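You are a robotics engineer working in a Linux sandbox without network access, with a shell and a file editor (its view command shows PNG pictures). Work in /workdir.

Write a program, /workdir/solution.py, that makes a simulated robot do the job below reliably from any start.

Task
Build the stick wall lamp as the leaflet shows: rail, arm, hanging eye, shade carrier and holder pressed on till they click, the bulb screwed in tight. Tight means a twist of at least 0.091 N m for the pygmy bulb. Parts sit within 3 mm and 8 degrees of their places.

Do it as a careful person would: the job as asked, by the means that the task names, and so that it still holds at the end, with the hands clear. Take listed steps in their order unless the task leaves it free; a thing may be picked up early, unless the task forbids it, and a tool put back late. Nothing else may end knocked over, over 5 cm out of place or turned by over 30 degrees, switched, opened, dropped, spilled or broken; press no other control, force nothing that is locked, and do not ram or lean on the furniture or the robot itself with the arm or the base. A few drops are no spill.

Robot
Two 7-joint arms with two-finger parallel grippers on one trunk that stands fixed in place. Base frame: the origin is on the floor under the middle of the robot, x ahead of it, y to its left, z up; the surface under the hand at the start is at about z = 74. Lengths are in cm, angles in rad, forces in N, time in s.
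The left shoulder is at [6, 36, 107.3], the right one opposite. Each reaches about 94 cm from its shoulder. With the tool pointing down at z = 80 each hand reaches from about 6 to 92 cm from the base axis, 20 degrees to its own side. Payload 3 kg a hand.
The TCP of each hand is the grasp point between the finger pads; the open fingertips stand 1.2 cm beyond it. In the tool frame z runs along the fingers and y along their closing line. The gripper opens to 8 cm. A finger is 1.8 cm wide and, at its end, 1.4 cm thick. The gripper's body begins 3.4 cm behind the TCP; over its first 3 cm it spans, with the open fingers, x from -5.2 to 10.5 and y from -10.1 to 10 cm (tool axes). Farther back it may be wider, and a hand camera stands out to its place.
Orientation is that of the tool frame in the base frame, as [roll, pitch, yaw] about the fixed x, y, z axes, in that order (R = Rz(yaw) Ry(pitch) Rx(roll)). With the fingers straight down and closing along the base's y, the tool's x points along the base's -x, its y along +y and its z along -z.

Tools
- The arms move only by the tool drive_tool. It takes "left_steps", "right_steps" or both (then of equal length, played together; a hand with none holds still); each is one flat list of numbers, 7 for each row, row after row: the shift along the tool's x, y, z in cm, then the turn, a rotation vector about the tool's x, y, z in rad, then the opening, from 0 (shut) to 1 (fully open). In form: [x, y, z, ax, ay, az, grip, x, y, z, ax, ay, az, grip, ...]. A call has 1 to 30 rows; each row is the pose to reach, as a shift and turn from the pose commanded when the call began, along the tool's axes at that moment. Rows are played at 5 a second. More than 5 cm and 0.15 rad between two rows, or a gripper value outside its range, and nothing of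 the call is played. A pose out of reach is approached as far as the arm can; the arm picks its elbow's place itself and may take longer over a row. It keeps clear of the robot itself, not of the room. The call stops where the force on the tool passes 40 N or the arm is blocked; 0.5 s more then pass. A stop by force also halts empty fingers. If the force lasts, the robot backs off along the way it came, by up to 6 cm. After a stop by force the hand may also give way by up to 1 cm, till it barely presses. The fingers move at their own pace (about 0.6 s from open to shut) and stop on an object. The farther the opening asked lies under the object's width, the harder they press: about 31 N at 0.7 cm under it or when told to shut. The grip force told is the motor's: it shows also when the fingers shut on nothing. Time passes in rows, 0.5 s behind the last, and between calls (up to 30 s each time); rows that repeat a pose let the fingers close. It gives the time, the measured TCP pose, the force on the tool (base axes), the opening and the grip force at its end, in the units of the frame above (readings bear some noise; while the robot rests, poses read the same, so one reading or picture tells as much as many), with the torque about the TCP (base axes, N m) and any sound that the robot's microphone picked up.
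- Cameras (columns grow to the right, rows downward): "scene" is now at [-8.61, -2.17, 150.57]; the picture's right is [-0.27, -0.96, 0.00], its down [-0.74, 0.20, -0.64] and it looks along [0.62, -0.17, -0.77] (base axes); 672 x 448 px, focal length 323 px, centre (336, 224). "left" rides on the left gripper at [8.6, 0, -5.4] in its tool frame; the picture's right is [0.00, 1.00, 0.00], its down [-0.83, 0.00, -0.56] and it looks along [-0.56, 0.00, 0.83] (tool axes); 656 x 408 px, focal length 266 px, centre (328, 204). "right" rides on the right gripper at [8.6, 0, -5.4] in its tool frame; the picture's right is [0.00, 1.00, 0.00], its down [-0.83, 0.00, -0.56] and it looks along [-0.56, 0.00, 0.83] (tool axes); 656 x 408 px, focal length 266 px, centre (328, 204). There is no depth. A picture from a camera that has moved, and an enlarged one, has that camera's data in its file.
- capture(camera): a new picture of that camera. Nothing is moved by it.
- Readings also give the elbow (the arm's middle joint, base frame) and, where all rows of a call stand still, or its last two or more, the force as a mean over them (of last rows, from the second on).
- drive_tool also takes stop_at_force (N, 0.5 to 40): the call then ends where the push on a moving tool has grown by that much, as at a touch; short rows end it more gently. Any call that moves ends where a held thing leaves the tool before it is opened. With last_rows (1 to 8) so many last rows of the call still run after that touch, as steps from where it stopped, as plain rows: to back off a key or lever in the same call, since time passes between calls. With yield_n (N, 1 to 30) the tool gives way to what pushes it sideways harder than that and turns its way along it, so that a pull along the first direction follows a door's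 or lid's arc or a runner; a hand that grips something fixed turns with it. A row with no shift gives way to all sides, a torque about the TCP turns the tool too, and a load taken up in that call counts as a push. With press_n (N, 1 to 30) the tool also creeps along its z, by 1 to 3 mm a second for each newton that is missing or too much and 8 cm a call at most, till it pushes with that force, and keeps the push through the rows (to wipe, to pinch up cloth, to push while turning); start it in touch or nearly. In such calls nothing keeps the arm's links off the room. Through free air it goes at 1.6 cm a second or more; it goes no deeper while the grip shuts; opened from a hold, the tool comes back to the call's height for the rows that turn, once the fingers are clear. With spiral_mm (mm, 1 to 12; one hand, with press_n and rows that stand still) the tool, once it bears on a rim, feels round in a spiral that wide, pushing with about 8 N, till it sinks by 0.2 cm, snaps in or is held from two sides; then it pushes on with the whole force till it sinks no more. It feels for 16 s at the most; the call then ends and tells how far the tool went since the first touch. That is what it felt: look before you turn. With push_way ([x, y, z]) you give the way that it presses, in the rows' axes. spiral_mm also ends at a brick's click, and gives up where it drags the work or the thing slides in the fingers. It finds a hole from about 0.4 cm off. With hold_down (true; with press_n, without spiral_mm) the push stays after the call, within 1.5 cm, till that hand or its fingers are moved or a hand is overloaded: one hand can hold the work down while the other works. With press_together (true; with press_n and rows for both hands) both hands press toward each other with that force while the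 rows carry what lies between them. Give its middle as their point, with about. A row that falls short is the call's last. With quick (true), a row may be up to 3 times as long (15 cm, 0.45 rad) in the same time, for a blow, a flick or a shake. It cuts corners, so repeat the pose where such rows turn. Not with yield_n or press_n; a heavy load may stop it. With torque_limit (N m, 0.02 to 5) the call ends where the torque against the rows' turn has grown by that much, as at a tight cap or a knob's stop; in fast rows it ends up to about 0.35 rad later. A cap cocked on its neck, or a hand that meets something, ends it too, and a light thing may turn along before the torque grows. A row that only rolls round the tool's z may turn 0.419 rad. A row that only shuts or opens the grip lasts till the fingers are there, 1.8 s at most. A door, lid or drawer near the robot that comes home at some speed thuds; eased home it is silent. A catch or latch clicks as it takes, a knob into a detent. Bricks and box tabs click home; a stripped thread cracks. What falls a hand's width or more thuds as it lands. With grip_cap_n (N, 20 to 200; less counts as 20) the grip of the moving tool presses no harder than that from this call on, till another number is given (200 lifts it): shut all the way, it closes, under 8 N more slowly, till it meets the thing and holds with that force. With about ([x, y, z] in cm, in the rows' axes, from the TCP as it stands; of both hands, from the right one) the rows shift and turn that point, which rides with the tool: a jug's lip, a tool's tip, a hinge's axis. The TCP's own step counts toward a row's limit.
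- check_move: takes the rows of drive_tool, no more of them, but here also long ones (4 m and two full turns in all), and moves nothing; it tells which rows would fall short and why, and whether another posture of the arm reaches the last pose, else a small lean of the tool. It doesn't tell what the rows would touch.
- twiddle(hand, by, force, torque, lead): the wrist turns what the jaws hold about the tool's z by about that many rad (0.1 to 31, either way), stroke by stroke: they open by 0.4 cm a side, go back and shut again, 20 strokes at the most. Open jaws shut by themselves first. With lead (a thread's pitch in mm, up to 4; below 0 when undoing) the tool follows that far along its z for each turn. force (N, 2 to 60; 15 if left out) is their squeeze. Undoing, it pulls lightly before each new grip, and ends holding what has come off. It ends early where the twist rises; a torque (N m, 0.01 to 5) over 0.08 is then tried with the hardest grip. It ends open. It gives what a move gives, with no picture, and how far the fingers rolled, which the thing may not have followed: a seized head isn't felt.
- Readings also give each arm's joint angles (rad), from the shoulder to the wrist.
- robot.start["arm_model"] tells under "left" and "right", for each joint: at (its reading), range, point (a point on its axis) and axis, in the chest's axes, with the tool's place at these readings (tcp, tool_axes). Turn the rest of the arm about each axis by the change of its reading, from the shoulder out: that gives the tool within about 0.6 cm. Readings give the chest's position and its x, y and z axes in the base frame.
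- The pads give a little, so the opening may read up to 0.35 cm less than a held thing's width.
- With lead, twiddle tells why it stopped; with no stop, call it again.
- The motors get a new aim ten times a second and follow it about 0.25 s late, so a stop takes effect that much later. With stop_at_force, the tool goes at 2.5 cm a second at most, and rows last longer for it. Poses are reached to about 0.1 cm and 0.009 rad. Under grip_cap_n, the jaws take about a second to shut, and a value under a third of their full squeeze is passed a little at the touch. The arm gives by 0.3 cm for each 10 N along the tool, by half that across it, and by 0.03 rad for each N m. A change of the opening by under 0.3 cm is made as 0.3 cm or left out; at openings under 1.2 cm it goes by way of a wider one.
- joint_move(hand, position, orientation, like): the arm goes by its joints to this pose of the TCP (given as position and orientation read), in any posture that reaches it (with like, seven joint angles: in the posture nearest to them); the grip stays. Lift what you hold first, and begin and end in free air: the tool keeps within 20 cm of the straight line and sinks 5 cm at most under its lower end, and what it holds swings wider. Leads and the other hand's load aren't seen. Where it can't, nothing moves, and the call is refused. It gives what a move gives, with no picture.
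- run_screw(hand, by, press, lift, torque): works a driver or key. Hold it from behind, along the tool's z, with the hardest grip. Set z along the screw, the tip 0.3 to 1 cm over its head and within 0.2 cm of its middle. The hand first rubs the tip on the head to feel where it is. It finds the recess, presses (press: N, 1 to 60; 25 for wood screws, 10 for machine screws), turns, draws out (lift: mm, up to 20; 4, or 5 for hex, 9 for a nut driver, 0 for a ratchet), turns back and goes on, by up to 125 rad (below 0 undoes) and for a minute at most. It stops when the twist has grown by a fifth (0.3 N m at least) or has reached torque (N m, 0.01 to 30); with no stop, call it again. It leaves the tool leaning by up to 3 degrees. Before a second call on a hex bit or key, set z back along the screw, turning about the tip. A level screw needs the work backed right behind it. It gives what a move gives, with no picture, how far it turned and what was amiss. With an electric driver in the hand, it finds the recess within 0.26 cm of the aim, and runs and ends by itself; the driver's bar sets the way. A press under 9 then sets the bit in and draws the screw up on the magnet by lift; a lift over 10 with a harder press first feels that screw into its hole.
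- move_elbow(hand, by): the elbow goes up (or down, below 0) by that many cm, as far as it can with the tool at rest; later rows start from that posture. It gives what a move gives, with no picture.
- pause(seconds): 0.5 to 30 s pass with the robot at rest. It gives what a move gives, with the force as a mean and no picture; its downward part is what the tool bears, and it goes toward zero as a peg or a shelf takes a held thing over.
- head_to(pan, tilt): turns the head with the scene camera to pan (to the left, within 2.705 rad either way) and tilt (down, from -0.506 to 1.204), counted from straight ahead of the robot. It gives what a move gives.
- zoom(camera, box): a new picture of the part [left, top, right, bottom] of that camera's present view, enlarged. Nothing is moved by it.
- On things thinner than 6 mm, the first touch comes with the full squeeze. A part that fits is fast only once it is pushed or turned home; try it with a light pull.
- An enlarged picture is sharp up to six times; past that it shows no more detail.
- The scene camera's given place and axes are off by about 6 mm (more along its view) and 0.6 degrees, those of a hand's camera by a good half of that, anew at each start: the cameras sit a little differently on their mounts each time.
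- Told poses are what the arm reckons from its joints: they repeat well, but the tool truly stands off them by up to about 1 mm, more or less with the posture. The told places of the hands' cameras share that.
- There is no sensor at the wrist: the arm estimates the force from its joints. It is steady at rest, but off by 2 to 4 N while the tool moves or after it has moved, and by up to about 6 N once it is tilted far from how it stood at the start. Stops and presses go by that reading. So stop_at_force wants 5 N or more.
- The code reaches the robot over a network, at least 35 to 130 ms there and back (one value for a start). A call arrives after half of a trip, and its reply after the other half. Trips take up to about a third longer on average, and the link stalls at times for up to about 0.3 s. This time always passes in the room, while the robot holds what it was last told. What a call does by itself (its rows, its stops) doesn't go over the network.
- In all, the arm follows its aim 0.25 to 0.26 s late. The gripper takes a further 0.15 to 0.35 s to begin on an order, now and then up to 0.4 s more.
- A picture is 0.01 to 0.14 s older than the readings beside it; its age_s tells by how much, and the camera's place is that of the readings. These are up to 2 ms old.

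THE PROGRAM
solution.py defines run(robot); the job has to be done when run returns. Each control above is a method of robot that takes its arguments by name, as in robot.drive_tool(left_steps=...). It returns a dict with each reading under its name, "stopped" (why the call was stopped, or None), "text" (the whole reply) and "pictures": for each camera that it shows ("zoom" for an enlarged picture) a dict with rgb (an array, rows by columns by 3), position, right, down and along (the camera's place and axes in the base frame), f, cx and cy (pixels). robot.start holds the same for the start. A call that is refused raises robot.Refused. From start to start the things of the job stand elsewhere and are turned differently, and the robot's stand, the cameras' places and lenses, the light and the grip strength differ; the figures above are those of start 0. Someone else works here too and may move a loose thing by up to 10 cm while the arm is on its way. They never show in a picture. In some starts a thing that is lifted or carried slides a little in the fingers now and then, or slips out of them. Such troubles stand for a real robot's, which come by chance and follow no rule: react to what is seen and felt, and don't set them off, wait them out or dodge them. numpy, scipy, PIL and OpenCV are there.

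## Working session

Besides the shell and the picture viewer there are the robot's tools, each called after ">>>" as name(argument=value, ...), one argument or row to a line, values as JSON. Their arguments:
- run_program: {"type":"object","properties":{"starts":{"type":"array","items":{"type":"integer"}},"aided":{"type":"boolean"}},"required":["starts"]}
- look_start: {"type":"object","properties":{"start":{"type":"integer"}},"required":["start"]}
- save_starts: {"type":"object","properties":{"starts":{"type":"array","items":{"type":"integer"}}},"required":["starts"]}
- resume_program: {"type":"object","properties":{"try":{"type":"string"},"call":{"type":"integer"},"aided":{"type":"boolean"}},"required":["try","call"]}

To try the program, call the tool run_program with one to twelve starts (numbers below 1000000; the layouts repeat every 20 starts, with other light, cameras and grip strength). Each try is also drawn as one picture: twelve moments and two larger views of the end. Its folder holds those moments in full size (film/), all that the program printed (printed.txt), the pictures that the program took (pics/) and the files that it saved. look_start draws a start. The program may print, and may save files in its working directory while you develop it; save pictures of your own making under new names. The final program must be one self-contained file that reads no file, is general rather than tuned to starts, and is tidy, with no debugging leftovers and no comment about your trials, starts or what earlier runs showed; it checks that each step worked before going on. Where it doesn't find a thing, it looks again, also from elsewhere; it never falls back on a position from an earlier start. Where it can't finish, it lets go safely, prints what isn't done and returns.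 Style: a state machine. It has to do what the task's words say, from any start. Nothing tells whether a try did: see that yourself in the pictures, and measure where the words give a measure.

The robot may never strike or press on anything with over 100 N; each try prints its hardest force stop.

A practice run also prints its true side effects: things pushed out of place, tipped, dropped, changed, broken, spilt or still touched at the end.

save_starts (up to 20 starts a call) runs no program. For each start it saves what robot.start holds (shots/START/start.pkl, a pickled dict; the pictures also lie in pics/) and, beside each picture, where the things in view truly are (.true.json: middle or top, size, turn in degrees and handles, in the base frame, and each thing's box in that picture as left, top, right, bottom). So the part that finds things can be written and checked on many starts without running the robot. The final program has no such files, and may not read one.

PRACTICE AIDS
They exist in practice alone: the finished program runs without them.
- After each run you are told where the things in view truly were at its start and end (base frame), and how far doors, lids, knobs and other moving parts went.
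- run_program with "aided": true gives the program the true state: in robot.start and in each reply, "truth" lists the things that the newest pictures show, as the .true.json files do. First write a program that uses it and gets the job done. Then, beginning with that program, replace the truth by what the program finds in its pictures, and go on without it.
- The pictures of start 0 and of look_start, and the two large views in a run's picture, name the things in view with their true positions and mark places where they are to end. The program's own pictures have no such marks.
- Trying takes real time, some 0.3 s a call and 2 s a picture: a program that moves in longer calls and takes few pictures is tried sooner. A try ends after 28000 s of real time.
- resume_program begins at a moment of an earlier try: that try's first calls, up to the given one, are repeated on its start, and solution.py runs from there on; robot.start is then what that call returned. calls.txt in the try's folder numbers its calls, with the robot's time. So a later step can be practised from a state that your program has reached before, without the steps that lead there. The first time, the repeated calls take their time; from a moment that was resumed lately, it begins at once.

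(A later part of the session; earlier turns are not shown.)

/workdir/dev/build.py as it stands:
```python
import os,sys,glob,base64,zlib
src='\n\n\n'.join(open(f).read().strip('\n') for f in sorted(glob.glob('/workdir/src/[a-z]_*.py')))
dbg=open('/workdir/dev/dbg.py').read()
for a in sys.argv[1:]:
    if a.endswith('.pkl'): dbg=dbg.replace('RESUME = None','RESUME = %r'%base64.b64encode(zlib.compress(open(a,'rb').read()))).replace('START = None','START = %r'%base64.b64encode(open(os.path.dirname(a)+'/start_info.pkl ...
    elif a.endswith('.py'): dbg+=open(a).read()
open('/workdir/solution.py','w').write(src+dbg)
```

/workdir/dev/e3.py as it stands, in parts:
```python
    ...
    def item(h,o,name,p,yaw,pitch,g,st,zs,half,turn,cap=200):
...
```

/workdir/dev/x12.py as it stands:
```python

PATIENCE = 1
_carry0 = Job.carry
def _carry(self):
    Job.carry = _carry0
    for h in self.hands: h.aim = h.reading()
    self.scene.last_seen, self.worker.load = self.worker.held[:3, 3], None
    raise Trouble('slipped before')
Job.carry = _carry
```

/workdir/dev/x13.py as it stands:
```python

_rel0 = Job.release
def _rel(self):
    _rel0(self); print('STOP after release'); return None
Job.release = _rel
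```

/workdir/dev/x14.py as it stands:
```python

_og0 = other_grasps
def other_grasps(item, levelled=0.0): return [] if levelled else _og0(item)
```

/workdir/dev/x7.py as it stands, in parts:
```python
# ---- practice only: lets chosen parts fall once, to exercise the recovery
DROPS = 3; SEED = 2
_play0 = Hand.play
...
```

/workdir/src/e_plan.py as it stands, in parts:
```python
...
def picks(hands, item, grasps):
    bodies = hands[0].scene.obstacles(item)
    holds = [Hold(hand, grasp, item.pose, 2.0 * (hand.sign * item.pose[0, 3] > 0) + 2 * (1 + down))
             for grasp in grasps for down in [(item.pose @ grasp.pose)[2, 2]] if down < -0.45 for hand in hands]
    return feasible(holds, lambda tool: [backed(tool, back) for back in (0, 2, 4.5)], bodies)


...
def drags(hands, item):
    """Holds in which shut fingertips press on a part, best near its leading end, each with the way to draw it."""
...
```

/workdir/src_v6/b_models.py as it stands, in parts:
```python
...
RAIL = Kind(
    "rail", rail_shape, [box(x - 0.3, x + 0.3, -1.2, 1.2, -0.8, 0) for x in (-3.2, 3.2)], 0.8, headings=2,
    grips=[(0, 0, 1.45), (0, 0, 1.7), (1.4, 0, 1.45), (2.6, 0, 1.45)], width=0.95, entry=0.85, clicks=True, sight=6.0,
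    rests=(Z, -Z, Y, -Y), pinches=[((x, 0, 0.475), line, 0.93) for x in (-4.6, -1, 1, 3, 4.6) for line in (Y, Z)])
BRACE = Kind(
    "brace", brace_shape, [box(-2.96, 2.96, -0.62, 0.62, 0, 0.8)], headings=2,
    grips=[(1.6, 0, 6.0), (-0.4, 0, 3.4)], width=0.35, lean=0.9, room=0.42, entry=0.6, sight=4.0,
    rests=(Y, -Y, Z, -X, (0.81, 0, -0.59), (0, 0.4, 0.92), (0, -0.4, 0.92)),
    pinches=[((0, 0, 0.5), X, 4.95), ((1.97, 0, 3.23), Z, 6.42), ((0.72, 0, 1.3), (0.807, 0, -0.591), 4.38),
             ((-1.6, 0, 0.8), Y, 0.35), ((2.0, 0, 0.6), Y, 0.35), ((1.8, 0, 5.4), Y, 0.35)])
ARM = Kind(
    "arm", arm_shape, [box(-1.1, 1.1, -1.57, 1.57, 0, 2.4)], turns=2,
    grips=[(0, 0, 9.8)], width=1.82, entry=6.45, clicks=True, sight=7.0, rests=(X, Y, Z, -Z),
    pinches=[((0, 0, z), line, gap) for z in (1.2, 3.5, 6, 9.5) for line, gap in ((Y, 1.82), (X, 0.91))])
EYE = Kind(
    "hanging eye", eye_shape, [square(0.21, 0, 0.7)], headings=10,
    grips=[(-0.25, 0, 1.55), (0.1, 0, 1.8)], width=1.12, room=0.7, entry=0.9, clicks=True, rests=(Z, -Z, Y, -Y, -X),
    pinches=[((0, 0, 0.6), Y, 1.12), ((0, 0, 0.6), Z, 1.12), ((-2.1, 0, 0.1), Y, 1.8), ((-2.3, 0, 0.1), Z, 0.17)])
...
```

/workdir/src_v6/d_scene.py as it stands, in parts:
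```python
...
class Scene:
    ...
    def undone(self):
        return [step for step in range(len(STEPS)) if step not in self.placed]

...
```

```bash
cd /workdir && grep -v '^-----\|check row' $(ls -d runs/* | tail -1)/printed.txt | cut -c1-200 | head -60; python3 dev/build.py runs/055_start218/st_223_1_approach.pkl dev/x13.py dev/x14.py
```

```text
===== brace 394.2
plan left c4.1 lean 0.10 sw -0.74 w 4.95 at [ 0.1 -1.   0.3] -> None 
sight [-0.521 -0.031 -0.479 -0.032  0.161  0.024] 0.14/37
Setback: the brace is not where it was
calib left 4 [44.508 -7.127 75.872 -0.001  0.    -1.594] [-0.253 -0.182 -0.821 -0.005 -0.001 -0.002] 2.0521784866734563
calib right 4 [44.561 -7.188 76.029 -0.001 -0.001 -1.595] [ 0.118  0.021  0.263  0.002 -0.001  0.001] 0.6572204556755293
search: lamp [0.02  2.058 0.001 0.002 0.001 0.001] 0.59
   hanging eye 0.75/86 [-0.    -0.003  0.007  0.     0.     0.001]
   brace 0.72/255 [-0.001  0.006 -0.012  0.     0.     0.001]
   shade carrier 0.71/397 [ 0.001  0.001 -0.     0.     0.     0.   ]
   holder 0.66/242 [ 0.002  0.     0.001  0.     0.    -0.001]
   bulb 0.65/128 [-0.001  0.003  0.01   0.     0.     0.002]
   arm 0.54/255 [ 0.003  0.001 -0.006  0.     0.     0.006]
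   shade 0.50/989 [-0.005  0.011  0.002  0.     0.    -0.005]
   brace 0.11/247 [-0.511 -0.142  0.158 -0.019  0.097  0.015]
===== brace 459.2
hunt brace [-11.794   5.65    0.789] [[-12.8, 0.8, 0.0], [-11.6, 4.8, 0.0], [-11.6, -3.2, 0.0], [-16.0, -2.0, 0.0], [-8.8, 1.6, 0.6]]
  spot [-12.8   0.8   0. ] 4 (array([-12.52 ,  -2.274,   0.628,   0.175,   1.997,   1.929]), '0.76/173')
  closer [-12.522  -2.272   0.631   0.176   2.      1.926] 0.75/342
===== brace 554.7
plan left c6.3 lean 0.30 sw 1.31 w 6.42 at [1.9 1.2 3.2] -> None 
sight [-0.015 -0.019  0.006  0.    -0.002  0.   ] 0.78/41
at [ 0.096  0.046 -0.155 -0.002 -0.001 -0.004] True -0.013436097031235938
gap 6.33 for 6.42
calib left 4 [44.506 -7.13  75.882 -0.001  0.    -1.594] [-0.243 -0.191 -0.822 -0.005 -0.001 -0.002] 2.055830910371671
calib right 4 [44.556 -7.176 75.957 -0.001 -0.001 -1.595] [ 0.125  0.001  0.33   0.002 -0.001  0.001] 0.8251673153278608
search: lamp [ 0.009  2.053  0.005  0.001  0.    -0.   ] 0.60
   hanging eye 0.77/86 [ 0.002  0.002  0.003  0.     0.    -0.004]
   brace 0.74/247 [ 0.001 -0.003  0.008  0.     0.    -0.002]
   shade carrier 0.71/418 [ 0.003  0.001 -0.001  0.     0.    -0.   ]
   holder 0.64/243 [ 0.    -0.002 -0.002  0.     0.     0.   ]
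   bulb 0.61/128 [0.004 0.006 0.005 0.    0.    0.009]
   arm 0.54/254 [-0.004  0.001 -0.004  0.     0.    -0.003]
   shade 0.51/984 [-0.002  0.003 -0.004  0.     0.    -0.001]
===== brace 642.9
hunt brace [-8.029 -8.989  0.562] [[-7.2, -10.0, 0.0], [-11.2, -8.8, 0.0], [-3.6, -8.0, 0.0], [-10.0, -13.2, 0.0], [-5.2, -13.6, 0.0]]
  spot [ -7.2 -10.    0. ] 4 (array([ -5.018, -10.05 ,   0.187,   1.023,  -1.466,  -1.439]), '0.75/151')
  closer [ -5.018 -10.043   0.191   1.023  -1.467  -1.438] 0.77/299
===== brace 737.3
plan left c3.8 lean 0.02 sw 0.68 w 4.38 at [0.7 1.  1.3] -> right c0.2 lean 0.00 sw 0.97 w 0.35 at [1.6 0.  6. ] [-17.9  -5.3  12.4   0.7   0.    0.9]
sight [-0.022 -0.013  0.023 -0.    -0.001  0.   ] 0.87/32
at [ 0.027 -0.054 -0.156 -0.    -0.002  0.002] True 0.010453709032832631
gap 4.23 for 4.38
hand over [-0.107  0.044 -0.045 -0.002 -0.002 -0.005] 0.78/54
hand over [ 0.019 -0.038  0.004 -0.006 -0.001  0.003] 0.77/46
gap 0.34 for 0.35
measure: slid [-0.007  0.018  0.016 -0.001  0.012 -0.001] sup 0.77/37 lamp [-0.026  2.01  -0.005 -0.001 -0.    -0.001] sup 0.74/198
off [ 0.063  0.049  1.54   0.004 -0.012  0.002]
in [ 0.065  0.121  0.004  0.004 -0.003  0.002] [-1.8, 0.9, 5.8] 1
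STOP after release
real time 373 cpu 130
```

>>> resume_program(
  try="053_start218",
  call=228,
)

```text
start 218: the program ran to its end; ended at 1027 s after 368 calls; force stops 0; side effects: none; picture: runs/059_start218/film.png
truly, at the start (base frame, cm): slatted back plate middle [46.6, -7.2, 76.6], turned -91.0 degrees; triangle brace middle [45.5, 11.3, 79.1], turned -91.0 degrees; triangle brace middle [52.5, 11.1, 79.1], turned -91.0 degrees; drum shade middle [49.4, -36.8, 81.6], turned -91.0 degrees; notched rail middle [36.5, 13.5, 77.2], turned -91.0 degrees; forked arm middle [51.2, 21.7, 81.8], turned -91.0 degrees; hanging eye middle [40.8, 24.1, 76.5], turned -91.0 degrees; shade carrier middle [36.6, -26.0, 77.2], turned -91.0 degrees; ribbed bulb holder middle [48.6, -26.3, 78.1], turned -91.0 degrees; pygmy bulb middle [36.4, -36.5, 79.1], turned -91.0 degrees; stick wall lamp leaflet middle [78.5, -2.8, 87.3], turned -95.0 degrees; green craft board middle [44.6, -7.2, 76.1], turned -91.0 degrees
truly, at the end (base frame, cm): slatted back plate middle [46.6, -7.2, 76.6], turned -91.0 degrees; triangle brace middle [45.5, 11.3, 79.1], turned -91.0 degrees; triangle brace middle [48.0, -1.3, 79.7], turned -91.0 degrees; drum shade middle [49.4, -36.8, 81.6], turned -91.0 degrees; notched rail middle [46.7, -5.9, 77.0], turned -91.0 degrees; forked arm middle [51.2, 21.7, 81.8], turned -91.0 degrees; hanging eye middle [40.8, 24.1, 76.5], turned -91.0 degrees; shade carrier middle [36.6, -26.0, 77.2], turned -91.0 degrees; ribbed bulb holder middle [48.6, -26.3, 78.1], turned -91.0 degrees; pygmy bulb middle [36.4, -36.5, 79.1], turned -91.0 degrees; green craft board middle [44.6, -7.2, 76.1], turned -91.0 degrees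; stick wall lamp leaflet middle [78.5, -2.8, 87.3], turned -95.0 degrees
    -0.002]
===== brace 844.1
hunt brace [-16.153  -5.505  12.334] [[-13.6, -7.6, 0.0], [-16.2, -5.5, 0.0], [-11.6, -11.2, 0.0], [-17.2, -5.6, 0.0], [-12.4, -3.6, 0.0], [-16.4, -10.8, 0.0]]
  spot [-13.6  -7.6   0. ] 4 (array([-14.615,  -5.417,   0.223,   1.568,   0.105,   0.101]), '0.83/170')
  closer [-14.611  -5.424   0.226   1.57    0.104   0.101] 0.79/334
===== brace 938.3
plan left c4.8 lean 0.30 sw 2.41 w 4.95 at [0.  1.2 0.3] -> right c0.2 lean 0.00 sw 0.97 w 0.35 at [1.6 0.  6. ] [-5.2 -8.3 12.3 -0.1  0.6  1.2]
sight [-0.01  -0.025  0.03  -0.     0.    -0.   ] 0.86/41
at [ 0.006 -0.039 -0.143  0.005 -0.004  0.001] True -0.06937179735607324
gap 4.84 for 4.95
hand over [-0.025  0.082 -0.012  0.003  0.002 -0.002] 0.87/55
hand over [ 0.004  0.014  0.003 -0.003  0.001  0.001] 0.88/53
gap 0.34 for 0.35
measure: slid [ 0.038  0.036  0.052 -0.001  0.001  0.   ] sup 0.72/37 lamp [-0.019  1.995  0.028 -0.001 -0.001 -0.   ] sup 0.74/199
off [0.023 0.024 1.563 0.001 0.001 0.001]
in [ 0.033  0.095 -0.044  0.001 -0.003  0.001] [-0.8, -1.4, 6.5] 1
STOP after release
-------------------------------------------------------------------------------------------------------------------------------------------------------------------------------------------------------------------------------------------------------------------------------------------------------------------------------------------------------------------------------------------------------------------------------------------------------------------------------------------------------------------------------------------------------------------------------------------------------------------------------------------------------------------------------------------------------------------------------------------------------------------------------------------------------------------------------------------------------------------------------------------------------------------------------------------------------------------------------------------------------------------------------------------------------------------------------------------------------------------------------------------------------------------------------------------------------------------------------------------------------------------------------------------------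-------------------------------------------------------------------------------------------------------------------------------------------------------
real time 518 cpu 196
```

```bash
cd /workdir && grep -v '^-----\|check row' $(ls -d runs/* | tail -1)/printed.txt | cut -c1-200 | head -70
```

```text
===== brace 394.2
dragged [-10.263   9.139   1.728   2.222  -2.217  -0.003] [-0.8, -0.8, 2.1]
calib left 4 [44.492 -7.134 75.871 -0.001  0.    -1.594] [-0.266 -0.205 -0.82  -0.005 -0.001 -0.002] 2.05055473597735
calib right 4 [44.535 -7.194 75.984 -0.001 -0.001 -1.595] [ 0.117 -0.001  0.315  0.002 -0.001  0.001] 0.7871628745402379
search: lamp [ 0.021  2.062 -0.     0.002  0.001  0.001] 0.60
   hanging eye 0.76/86 [ 0.    -0.003  0.003  0.     0.    -0.002]
   brace 0.73/248 [ 0.005  0.002 -0.008  0.     0.    -0.001]
   shade carrier 0.71/405 [0.    0.001 0.001 0.    0.    0.001]
   holder 0.64/222 [ 0.002 -0.    -0.002  0.     0.    -0.001]
   bulb 0.64/127 [-0.001 -0.001  0.003  0.     0.    -0.105]
   arm 0.56/187 [ 0.001  0.    -0.     0.     0.     0.001]
   shade 0.51/1002 [-0.002  0.001  0.003  0.     0.    -0.001]
===== brace 479.6
hunt brace [-12.178   8.879  -0.308] [[-12.8, 1.2, 0.0], [-12.2, 8.9, -0.0], [-11.6, -2.8, 0.0], [-11.6, 5.2, 0.0], [-16.0, -1.6, 0.0], [-8.8, 2.0, 0.6]]
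  spot [-12.8   1.2   0. ] 4 (array([-12.515,  -2.282,   0.608,   0.171,   1.996,   1.928]), '0.70/170')
  closer [-12.523  -2.271   0.608   0.179   2.001   1.929] 0.70/338
===== brace 573.7
plan left c6.3 lean 0.30 sw 1.31 w 6.42 at [1.9 1.2 3.2] -> None 
sight [ 0.024 -0.006 -0.013  0.    -0.002  0.   ] 0.81/40
at [ 0.074  0.017 -0.048 -0.002  0.001 -0.004] True -0.015150292588478997
gap 6.33 for 6.42
calib left 4 [44.495 -7.134 75.861 -0.001  0.    -1.595] [-0.249 -0.182 -0.81  -0.005 -0.002 -0.002] 2.023796455486128
calib right 4 [44.557 -7.203 75.943 -0.001 -0.001 -1.595] [ 0.106 -0.01   0.344  0.002 -0.001  0.001] 0.8601987310536328
search: lamp [0.008 2.054 0.008 0.001 0.    0.   ] 0.61
   hanging eye 0.76/86 [-0.001  0.001  0.007  0.     0.     0.002]
   brace 0.73/248 [-0.003  0.001  0.001  0.     0.     0.   ]
   shade carrier 0.71/425 [ 0.002 -0.001 -0.004  0.     0.    -0.001]
   holder 0.65/245 [ 0.001 -0.002 -0.002  0.     0.     0.004]
   bulb 0.62/128 [ 0.003  0.007 -0.003  0.     0.     0.121]
   arm 0.53/254 [-0.002  0.001 -0.008  0.     0.     0.005]
   shade 0.51/1009 [-0.001  0.004 -0.002  0.     0.     0.   ]
===== brace 663.0
hunt brace [-8.005 -9.026  0.599] [[-7.2, -10.0, 0.0], [-11.2, -8.8, 0.0], [-3.6, -8.0, 0.0], [-10.0, -13.2, 0.0], [-5.2, -13.6, 0.0]]
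  spot [ -7.2 -10.    0. ] 4 (array([ -4.951, -10.044,   0.238,   1.008,  -1.46 ,  -1.441]), '0.73/174')
  closer [ -4.948 -10.046   0.225   1.012  -1.461  -1.443] 0.74/348
===== brace 757.3
plan left c3.8 lean 0.01 sw 0.68 w 4.38 at [0.7 1.  1.3] -> right c0.2 lean 0.00 sw 0.97 w 0.35 at [1.6 0.  6. ] [-17.9  -5.3  12.4   0.7   0.    0.9]
sight [-0.002 -0.017  0.024 -0.    -0.001 -0.   ] 0.83/40
at [-0.02  -0.006 -0.13  -0.005 -0.002 -0.001] True 0.038626046401724845
gap 4.23 for 4.38
   stopped stopped in row 12 (left hand): the held thing left the tool; the commanded pose is now the measured one
Setback: the brace slipped out of the left hand
calib left 4 [44.502 -7.138 75.873 -0.001  0.    -1.594] [-0.261 -0.18  -0.816 -0.005 -0.001 -0.002] 2.0398207540048943
calib right 4 [44.555 -7.19  75.953 -0.001 -0.001 -1.596] [ 0.129  0.001  0.321  0.002 -0.002  0.001] 0.8719562798524996
search: lamp [0.01  2.058 0.002 0.001 0.    0.   ] 0.62
   hanging eye 0.78/86 [ 0.004  0.001  0.003  0.     0.    -0.003]
   brace 0.75/221 [-0.002 -0.001 -0.001  0.     0.    -0.001]
   shade carrier 0.71/402 [-0.003 -0.001  0.004  0.     0.    -0.   ]
   holder 0.64/223 [-0.     0.002  0.004  0.     0.    -0.004]
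   bulb 0.64/128 [ 0.004 -0.     0.014  0.     0.    -0.027]
   arm 0.55/186 [-0.001  0.001 -0.012  0.     0.    -0.006]
   shade 0.52/819 [ 0.002 -0.001  0.015  0.     0.    -0.002]
===== brace 844.1
hunt brace [-16.153  -5.505  12.334] [[-13.6, -7.6, 0.0], [-16.2, -5.5, 0.0], [-11.6, -11.2, 0.0], [-17.2, -5.6, 0.0], [-12.4, -3.6, 0.0], [-16.4, -10.8, 0.0]]
  spot [-13.6  -7.6   0. ] 4 (array([-14.615,  -5.417,   0.223,   1.568,   0.105,   0.101]), '0.83/170')
  closer [-14.611  -5.424   0.226   1.57    0.104   0.101] 0.79/334
===== brace 938.3
plan left c4.8 lean 0.30 sw 2.41 w 4.95 at [0.  1.2 0.3] -> right c0.2 lean 0.00 sw 0.97 w 0.35 at [1.6 0.  6. ] [-5.2 -8.3 12.3 -0.1  0.6  1.2]
sight [-0.01  -0.025  0.03  -0.     0.    -0.   ] 0.86/41
at [ 0.006 -0.039 -0.143  0.005 -0.004  0.001] True -0.06937179735607324
gap 4.84 for 4.95
hand over [-0.025  0.082 -0.012  0.003  0.002 -0.002] 0.87/55
hand over [ 0.004  0.014  0.003 -0.003  0.001  0.001] 0.88/53
gap 0.34 for 0.35
measure: slid [ 0.038  0.036  0.052 -0.001  0.001  0.   ] sup 0.72/37 lamp [-0.019  1.995  0.028 -0.001 -0.001 -0.   ] sup 0.74/199
off [0.023 0.024 1.563 0.001 0.001 0.001]
in [ 0.033  0.095 -0.044  0.001 -0.003  0.001] [-0.8, -1.4, 6.5] 1
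STOP after release
real time 518 cpu 196
```

```bash
cd /workdir && sed -i 's/^PATIENCE = 1$/PATIENCE = 4/' dev/x12.py && python3 dev/build.py runs/054_start218/st_090_1_carry.pkl dev/x12.py dev/x13.py
cat > dev/pl.sh <<'E'
#!/bin/bash
# the log of the newest run (or the given one), without the routine lines
d=${1:-$(ls -d /workdir/runs/* | tail -1)}
grep -v '^-----\|check row\|^calib\|^   [a-z ]* 0\.[0-9]*/' $d/printed.txt | cut -c1-200 | head -${2:-70}
E
chmod +x dev/pl.sh
```

```text
(no output)
```

>>> resume_program(
  try="053_start218",
  call=94,
)

```text
start 218: the program ran to its end; ended at 348 s after 122 calls; force stops 0; side effects: none; picture: runs/060_start218/film.png
truly, at the start (base frame, cm): slatted back plate middle [46.6, -7.2, 76.6], turned -91.0 degrees; triangle brace middle [45.5, 11.3, 79.1], turned -91.0 degrees; triangle brace middle [52.5, 11.1, 79.1], turned -91.0 degrees; drum shade middle [49.4, -36.8, 81.6], turned -91.0 degrees; notched rail middle [36.5, 13.5, 77.2], turned -91.0 degrees; forked arm middle [51.2, 21.7, 81.8], turned -91.0 degrees; hanging eye middle [40.8, 24.1, 76.5], turned -91.0 degrees; shade carrier middle [36.6, -26.0, 77.2], turned -91.0 degrees; ribbed bulb holder middle [48.6, -26.3, 78.1], turned -91.0 degrees; pygmy bulb middle [36.4, -36.5, 79.1], turned -91.0 degrees; stick wall lamp leaflet middle [78.5, -2.8, 87.3], turned -95.0 degrees; green craft board middle [44.6, -7.2, 76.1], turned -91.0 degrees
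truly, at the end (base frame, cm): slatted back plate middle [46.6, -7.2, 76.6], turned -91.0 degrees; triangle brace middle [45.6, -1.2, 79.7], turned -91.0 degrees; triangle brace middle [48.0, -1.3, 79.7], turned -91.0 degrees; drum shade middle [49.4, -36.8, 81.6], turned -91.0 degrees; notched rail middle [46.7, -5.9, 77.0], turned -91.0 degrees; forked arm middle [51.2, 21.7, 81.8], turned -91.0 degrees; hanging eye middle [40.8, 24.1, 76.5], turned -91.0 degrees; shade carrier middle [36.6, -26.0, 77.2], turned -91.0 degrees; ribbed bulb holder middle [48.6, -26.3, 78.1], turned -91.0 degrees; pygmy bulb middle [36.4, -36.5, 79.1], turned -91.0 degrees; green craft board middle [44.6, -7.2, 76.1], turned -91.0 degrees; stick wall lamp leaflet middle [78.5, -2.8, 87.3], turned -95.0 degrees
02  0.002 -0.014  0.     0.     0.001]
   shade 0.50/1000 [-0.001 -0.001  0.004  0.     0.    -0.007]
===== brace 209.8
hunt brace [-6.008  3.264  4.069] [[-6.0, 3.3, 0.6], [0.4, 3.2, 0.6], [-6.0, 5.2, 0.6], [-2.0, 6.8, 0.6], [-12.8, 9.2, 0.0], [4.4, 4.4, 0.6]]
  spot [-5.991  3.259  0.6  ] 4 (array([-5.961,  3.238,  0.602,  0.   , -0.003, -0.004]), '0.72/100')
  closer [-5.959  3.232  0.608  0.    -0.002 -0.001] 0.74/216
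inspect (array([ 0.004,  0.001, -0.013, -0.003,  0.006, -0.001]), '0.73/59') lamp [-0.018  2.005  0.   ] 0.76
===== brace 313.6
plan left c0.3 lean 0.00 sw 0.97 w 0.35 at [1.6 0.  6. ] -> left c0.1 lean 0.00 sw 0.97 w 0.35 at [1.6 0.  6. ] 
sight [-0.018  0.002  0.003  0.     0.    -0.   ] 0.78/41
at [-0.006  0.039  0.029  0.001 -0.005  0.002] False 4.799999999999999
gap 0.34 for 0.35
measure: slid [-0.04  -0.063  0.037 -0.     0.    -0.   ] sup 0.81/54 lamp [-0.006  2.032  0.012 -0.001  0.    -0.001] sup 0.75/147
off [ 0.006 -0.063  1.639  0.     0.    -0.001]
in [ 0.023  0.049  0.009  0.     0.    -0.001] [0.7, 2.0, 4.1] 1
STOP after release
--------------------------------------------------------------------------------------------------------------------------------------------------------------------------------------------------------------------------------------------------------------------------------------------------------------------------------------------------------------------------------------------------------------------------------------------------------------------------------------------------------------------------------------------------------------------------------------------------------------------------------------------------------------------------------------------------------------------------------------------------------------------------------------------------------------------------------------------------------------------------------------------------------------------------------------------------------------------------------------------------------------------------------------------------------------------------------------------------------------------------------------------------------------------------------------------------------------------------------------------------------------------------------------------------------------------------------------------------------------------------------------------------------------------------------------------------------
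real time 174 cpu 64
```

```bash
cd /workdir && dev/pl.sh; python3 dev/build.py runs/054_start218/st_090_1_carry.pkl dev/x12.py dev/x13.py dev/x14.py
```

```text
Setback: slipped before
search: lamp [ 0.009  2.057 -0.    -0.    -0.    -0.   ] 0.60
===== brace 209.8
hunt brace [-6.008  3.264  4.069] [[-6.0, 3.3, 0.6], [0.4, 3.2, 0.6], [-6.0, 5.2, 0.6], [-2.0, 6.8, 0.6], [-12.8, 9.2, 0.0], [4.4, 4.4, 0.6]]
  spot [-5.991  3.259  0.6  ] 4 (array([-5.961,  3.238,  0.602,  0.   , -0.003, -0.004]), '0.72/100')
  closer [-5.959  3.232  0.608  0.    -0.002 -0.001] 0.74/216
inspect (array([ 0.004,  0.001, -0.013, -0.003,  0.006, -0.001]), '0.73/59') lamp [-0.018  2.005  0.   ] 0.76
===== brace 313.6
plan left c0.3 lean 0.00 sw 0.97 w 0.35 at [1.6 0.  6. ] -> left c0.1 lean 0.00 sw 0.97 w 0.35 at [1.6 0.  6. ] 
sight [-0.018  0.002  0.003  0.     0.    -0.   ] 0.78/41
at [-0.006  0.039  0.029  0.001 -0.005  0.002] False 4.799999999999999
gap 0.34 for 0.35
measure: slid [-0.04  -0.063  0.037 -0.     0.    -0.   ] sup 0.81/54 lamp [-0.006  2.032  0.012 -0.001  0.    -0.001] sup 0.75/147
off [ 0.006 -0.063  1.639  0.     0.    -0.001]
in [ 0.023  0.049  0.009  0.     0.    -0.001] [0.7, 2.0, 4.1] 1
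STOP after release
real time 174 cpu 64
```

>>> resume_program(
  try="053_start218",
  call=94,
)

```text
start 218: the program ran to its end; ended at 349 s after 122 calls; force stops 0; side effects: none; picture: runs/061_start218/film.png
truly, at the start (base frame, cm): slatted back plate middle [46.6, -7.2, 76.6], turned -91.0 degrees; triangle brace middle [45.5, 11.3, 79.1], turned -91.0 degrees; triangle brace middle [52.5, 11.1, 79.1], turned -91.0 degrees; drum shade middle [49.4, -36.8, 81.6], turned -91.0 degrees; notched rail middle [36.5, 13.5, 77.2], turned -91.0 degrees; forked arm middle [51.2, 21.7, 81.8], turned -91.0 degrees; hanging eye middle [40.8, 24.1, 76.5], turned -91.0 degrees; shade carrier middle [36.6, -26.0, 77.2], turned -91.0 degrees; ribbed bulb holder middle [48.6, -26.3, 78.1], turned -91.0 degrees; pygmy bulb middle [36.4, -36.5, 79.1], turned -91.0 degrees; stick wall lamp leaflet middle [78.5, -2.8, 87.3], turned -95.0 degrees; green craft board middle [44.6, -7.2, 76.1], turned -91.0 degrees
truly, at the end (base frame, cm): slatted back plate middle [46.6, -7.2, 76.6], turned -91.0 degrees; triangle brace middle [45.5, -1.2, 79.7], turned -92.0 degrees; triangle brace middle [48.0, -1.2, 79.7], turned -92.0 degrees; drum shade middle [49.4, -36.8, 81.6], turned -91.0 degrees; notched rail middle [46.6, -5.9, 77.0], turned -91.0 degrees; forked arm middle [51.2, 21.7, 81.8], turned -91.0 degrees; hanging eye middle [40.8, 24.1, 76.5], turned -91.0 degrees; shade carrier middle [36.6, -26.0, 77.2], turned -91.0 degrees; ribbed bulb holder middle [48.6, -26.3, 78.1], turned -91.0 degrees; pygmy bulb middle [36.4, -36.5, 79.1], turned -91.0 degrees; green craft board middle [44.6, -7.2, 76.1], turned -91.0 degrees; stick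 wall lamp leaflet middle [78.5, -2.8, 87.3], turned -95.0 degrees
 -0.     0.003  0.     0.    -0.007]
===== brace 209.4
hunt brace [-6.008  3.264  4.069] [[-6.0, 3.3, 0.6], [0.0, 3.6, 0.6], [-5.6, 5.2, 0.6], [4.0, 2.4, 0.6], [-2.0, 7.2, 0.6], [-13.2, 9.6, 0.0]]
  spot [-5.99   3.259  0.602] 4 (array([-5.973,  3.258,  0.621,  0.006,  0.005,  0.01 ]), '0.63/101')
  closer [-5.965  3.25   0.607  0.001  0.002  0.002] 0.69/217
inspect (array([ 0.011,  0.001, -0.009, -0.002,  0.002, -0.001]), '0.73/59') lamp [-0.012  2.067 -0.   ] 0.76
===== brace 312.6
plan left c0.3 lean 0.00 sw 0.97 w 0.35 at [1.6 0.  6. ] -> left c0.1 lean 0.00 sw 0.97 w 0.35 at [1.6 0.  6. ] 
sight [ 0.013  0.01   0.002  0.     0.    -0.001] 0.73/41
at [ 0.019 -0.07  -0.062 -0.    -0.002 -0.004] False 4.799999999999999
gap 0.34 for 0.35
measure: slid [-0.04  -0.05   0.026 -0.003  0.002  0.001] sup 0.81/54 lamp [ 0.058  2.078 -0.01  -0.     0.    -0.001] sup 0.74/150
off [ 0.    -0.038  1.626  0.003  0.004 -0.004]
in [-0.083  0.071  0.426  0.003  0.004 -0.004] [1.5, 1.4, 1.8] 1
in [ 0.04  -0.045 -0.014  0.003  0.004 -0.004] [0.0, 3.6, 5.7] 1
STOP after release
-------------------------------------------------------------------------------------------------------------------------------------------------------------------------------------------------------------------------------------------------------------------------------------------------------------------------------------------------------------------------------------------------------------------------------------------------------------------------------------------------------------------------------------------------------------------------------------------------------------------------------------------------------------------------------------------------------------------------------------------------------------------------------------------------------------------------------------------------------------------------------------------------------------------------------------------------------------------------------------------------------------------------------------------------------------------------------------------------------------------------------------------------------------------------------------------------------------------------------------------------------------------------------------------------------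-------------------------------------------------------------------------------------------------------------------------------------------------
real time 187 cpu 65
```

```bash
cd /workdir && dev/pl.sh
```

```text
Setback: slipped before
search: lamp [ 0.01   2.057  0.001  0.     0.    -0.   ] 0.59
===== brace 209.4
hunt brace [-6.008  3.264  4.069] [[-6.0, 3.3, 0.6], [0.0, 3.6, 0.6], [-5.6, 5.2, 0.6], [4.0, 2.4, 0.6], [-2.0, 7.2, 0.6], [-13.2, 9.6, 0.0]]
  spot [-5.99   3.259  0.602] 4 (array([-5.973,  3.258,  0.621,  0.006,  0.005,  0.01 ]), '0.63/101')
  closer [-5.965  3.25   0.607  0.001  0.002  0.002] 0.69/217
inspect (array([ 0.011,  0.001, -0.009, -0.002,  0.002, -0.001]), '0.73/59') lamp [-0.012  2.067 -0.   ] 0.76
===== brace 312.6
plan left c0.3 lean 0.00 sw 0.97 w 0.35 at [1.6 0.  6. ] -> left c0.1 lean 0.00 sw 0.97 w 0.35 at [1.6 0.  6. ] 
sight [ 0.013  0.01   0.002  0.     0.    -0.001] 0.73/41
at [ 0.019 -0.07  -0.062 -0.    -0.002 -0.004] False 4.799999999999999
gap 0.34 for 0.35
measure: slid [-0.04  -0.05   0.026 -0.003  0.002  0.001] sup 0.81/54 lamp [ 0.058  2.078 -0.01  -0.     0.    -0.001] sup 0.74/150
off [ 0.    -0.038  1.626  0.003  0.004 -0.004]
in [-0.083  0.071  0.426  0.003  0.004 -0.004] [1.5, 1.4, 1.8] 1
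in [ 0.04  -0.045 -0.014  0.003  0.004 -0.004] [0.0, 3.6, 5.7] 1
STOP after release
real time 187 cpu 65
```

```bash
cd /workdir && sed 's/^DROPS = 3; SEED = 2/DROPS = 3; SEED = 11/' dev/x7.py > dev/x15.py && cat >> dev/x15.py <<'E'
_plans0 = plans
_seen = set()
def plans(hands, item):
    step = hands[0].scene.undone[0]
    if not item.stored and step not in _seen:
        _seen.add(step)
        lev = picks(hands, item, other_grasps(item, 0.5) + other_grasps(item, 1.0))[:12]
        if lev and item.kind in (BRACE, RAIL, EYE, ARM):
            print('TEST levelled', len(lev)); yield from map(Plan, lev)
        elif next(drags(hands, item), None):
            print('TEST drag'); return
        else: print('TEST no drag found')
    yield from _plans0(hands, item)
E
python3 dev/build.py dev/x15.py; cat dev/brief.sh
```

```text
#!/bin/bash
# brief.sh RUNPREFIX [extra pattern]
for r in /workdir/runs/$1*; do echo "## $(basename $r)"; grep -v '^ *$' $r/printed.txt | grep "Setback\|Not done\|built\|Error\|pop\|FORCED\|DROPS\|  spot\|closer\|^unwind\|${2:-zzzz}" | grep -v "on purpose" | cut -c1-${W:-170} | uniq -c | cut -c6-; done
```

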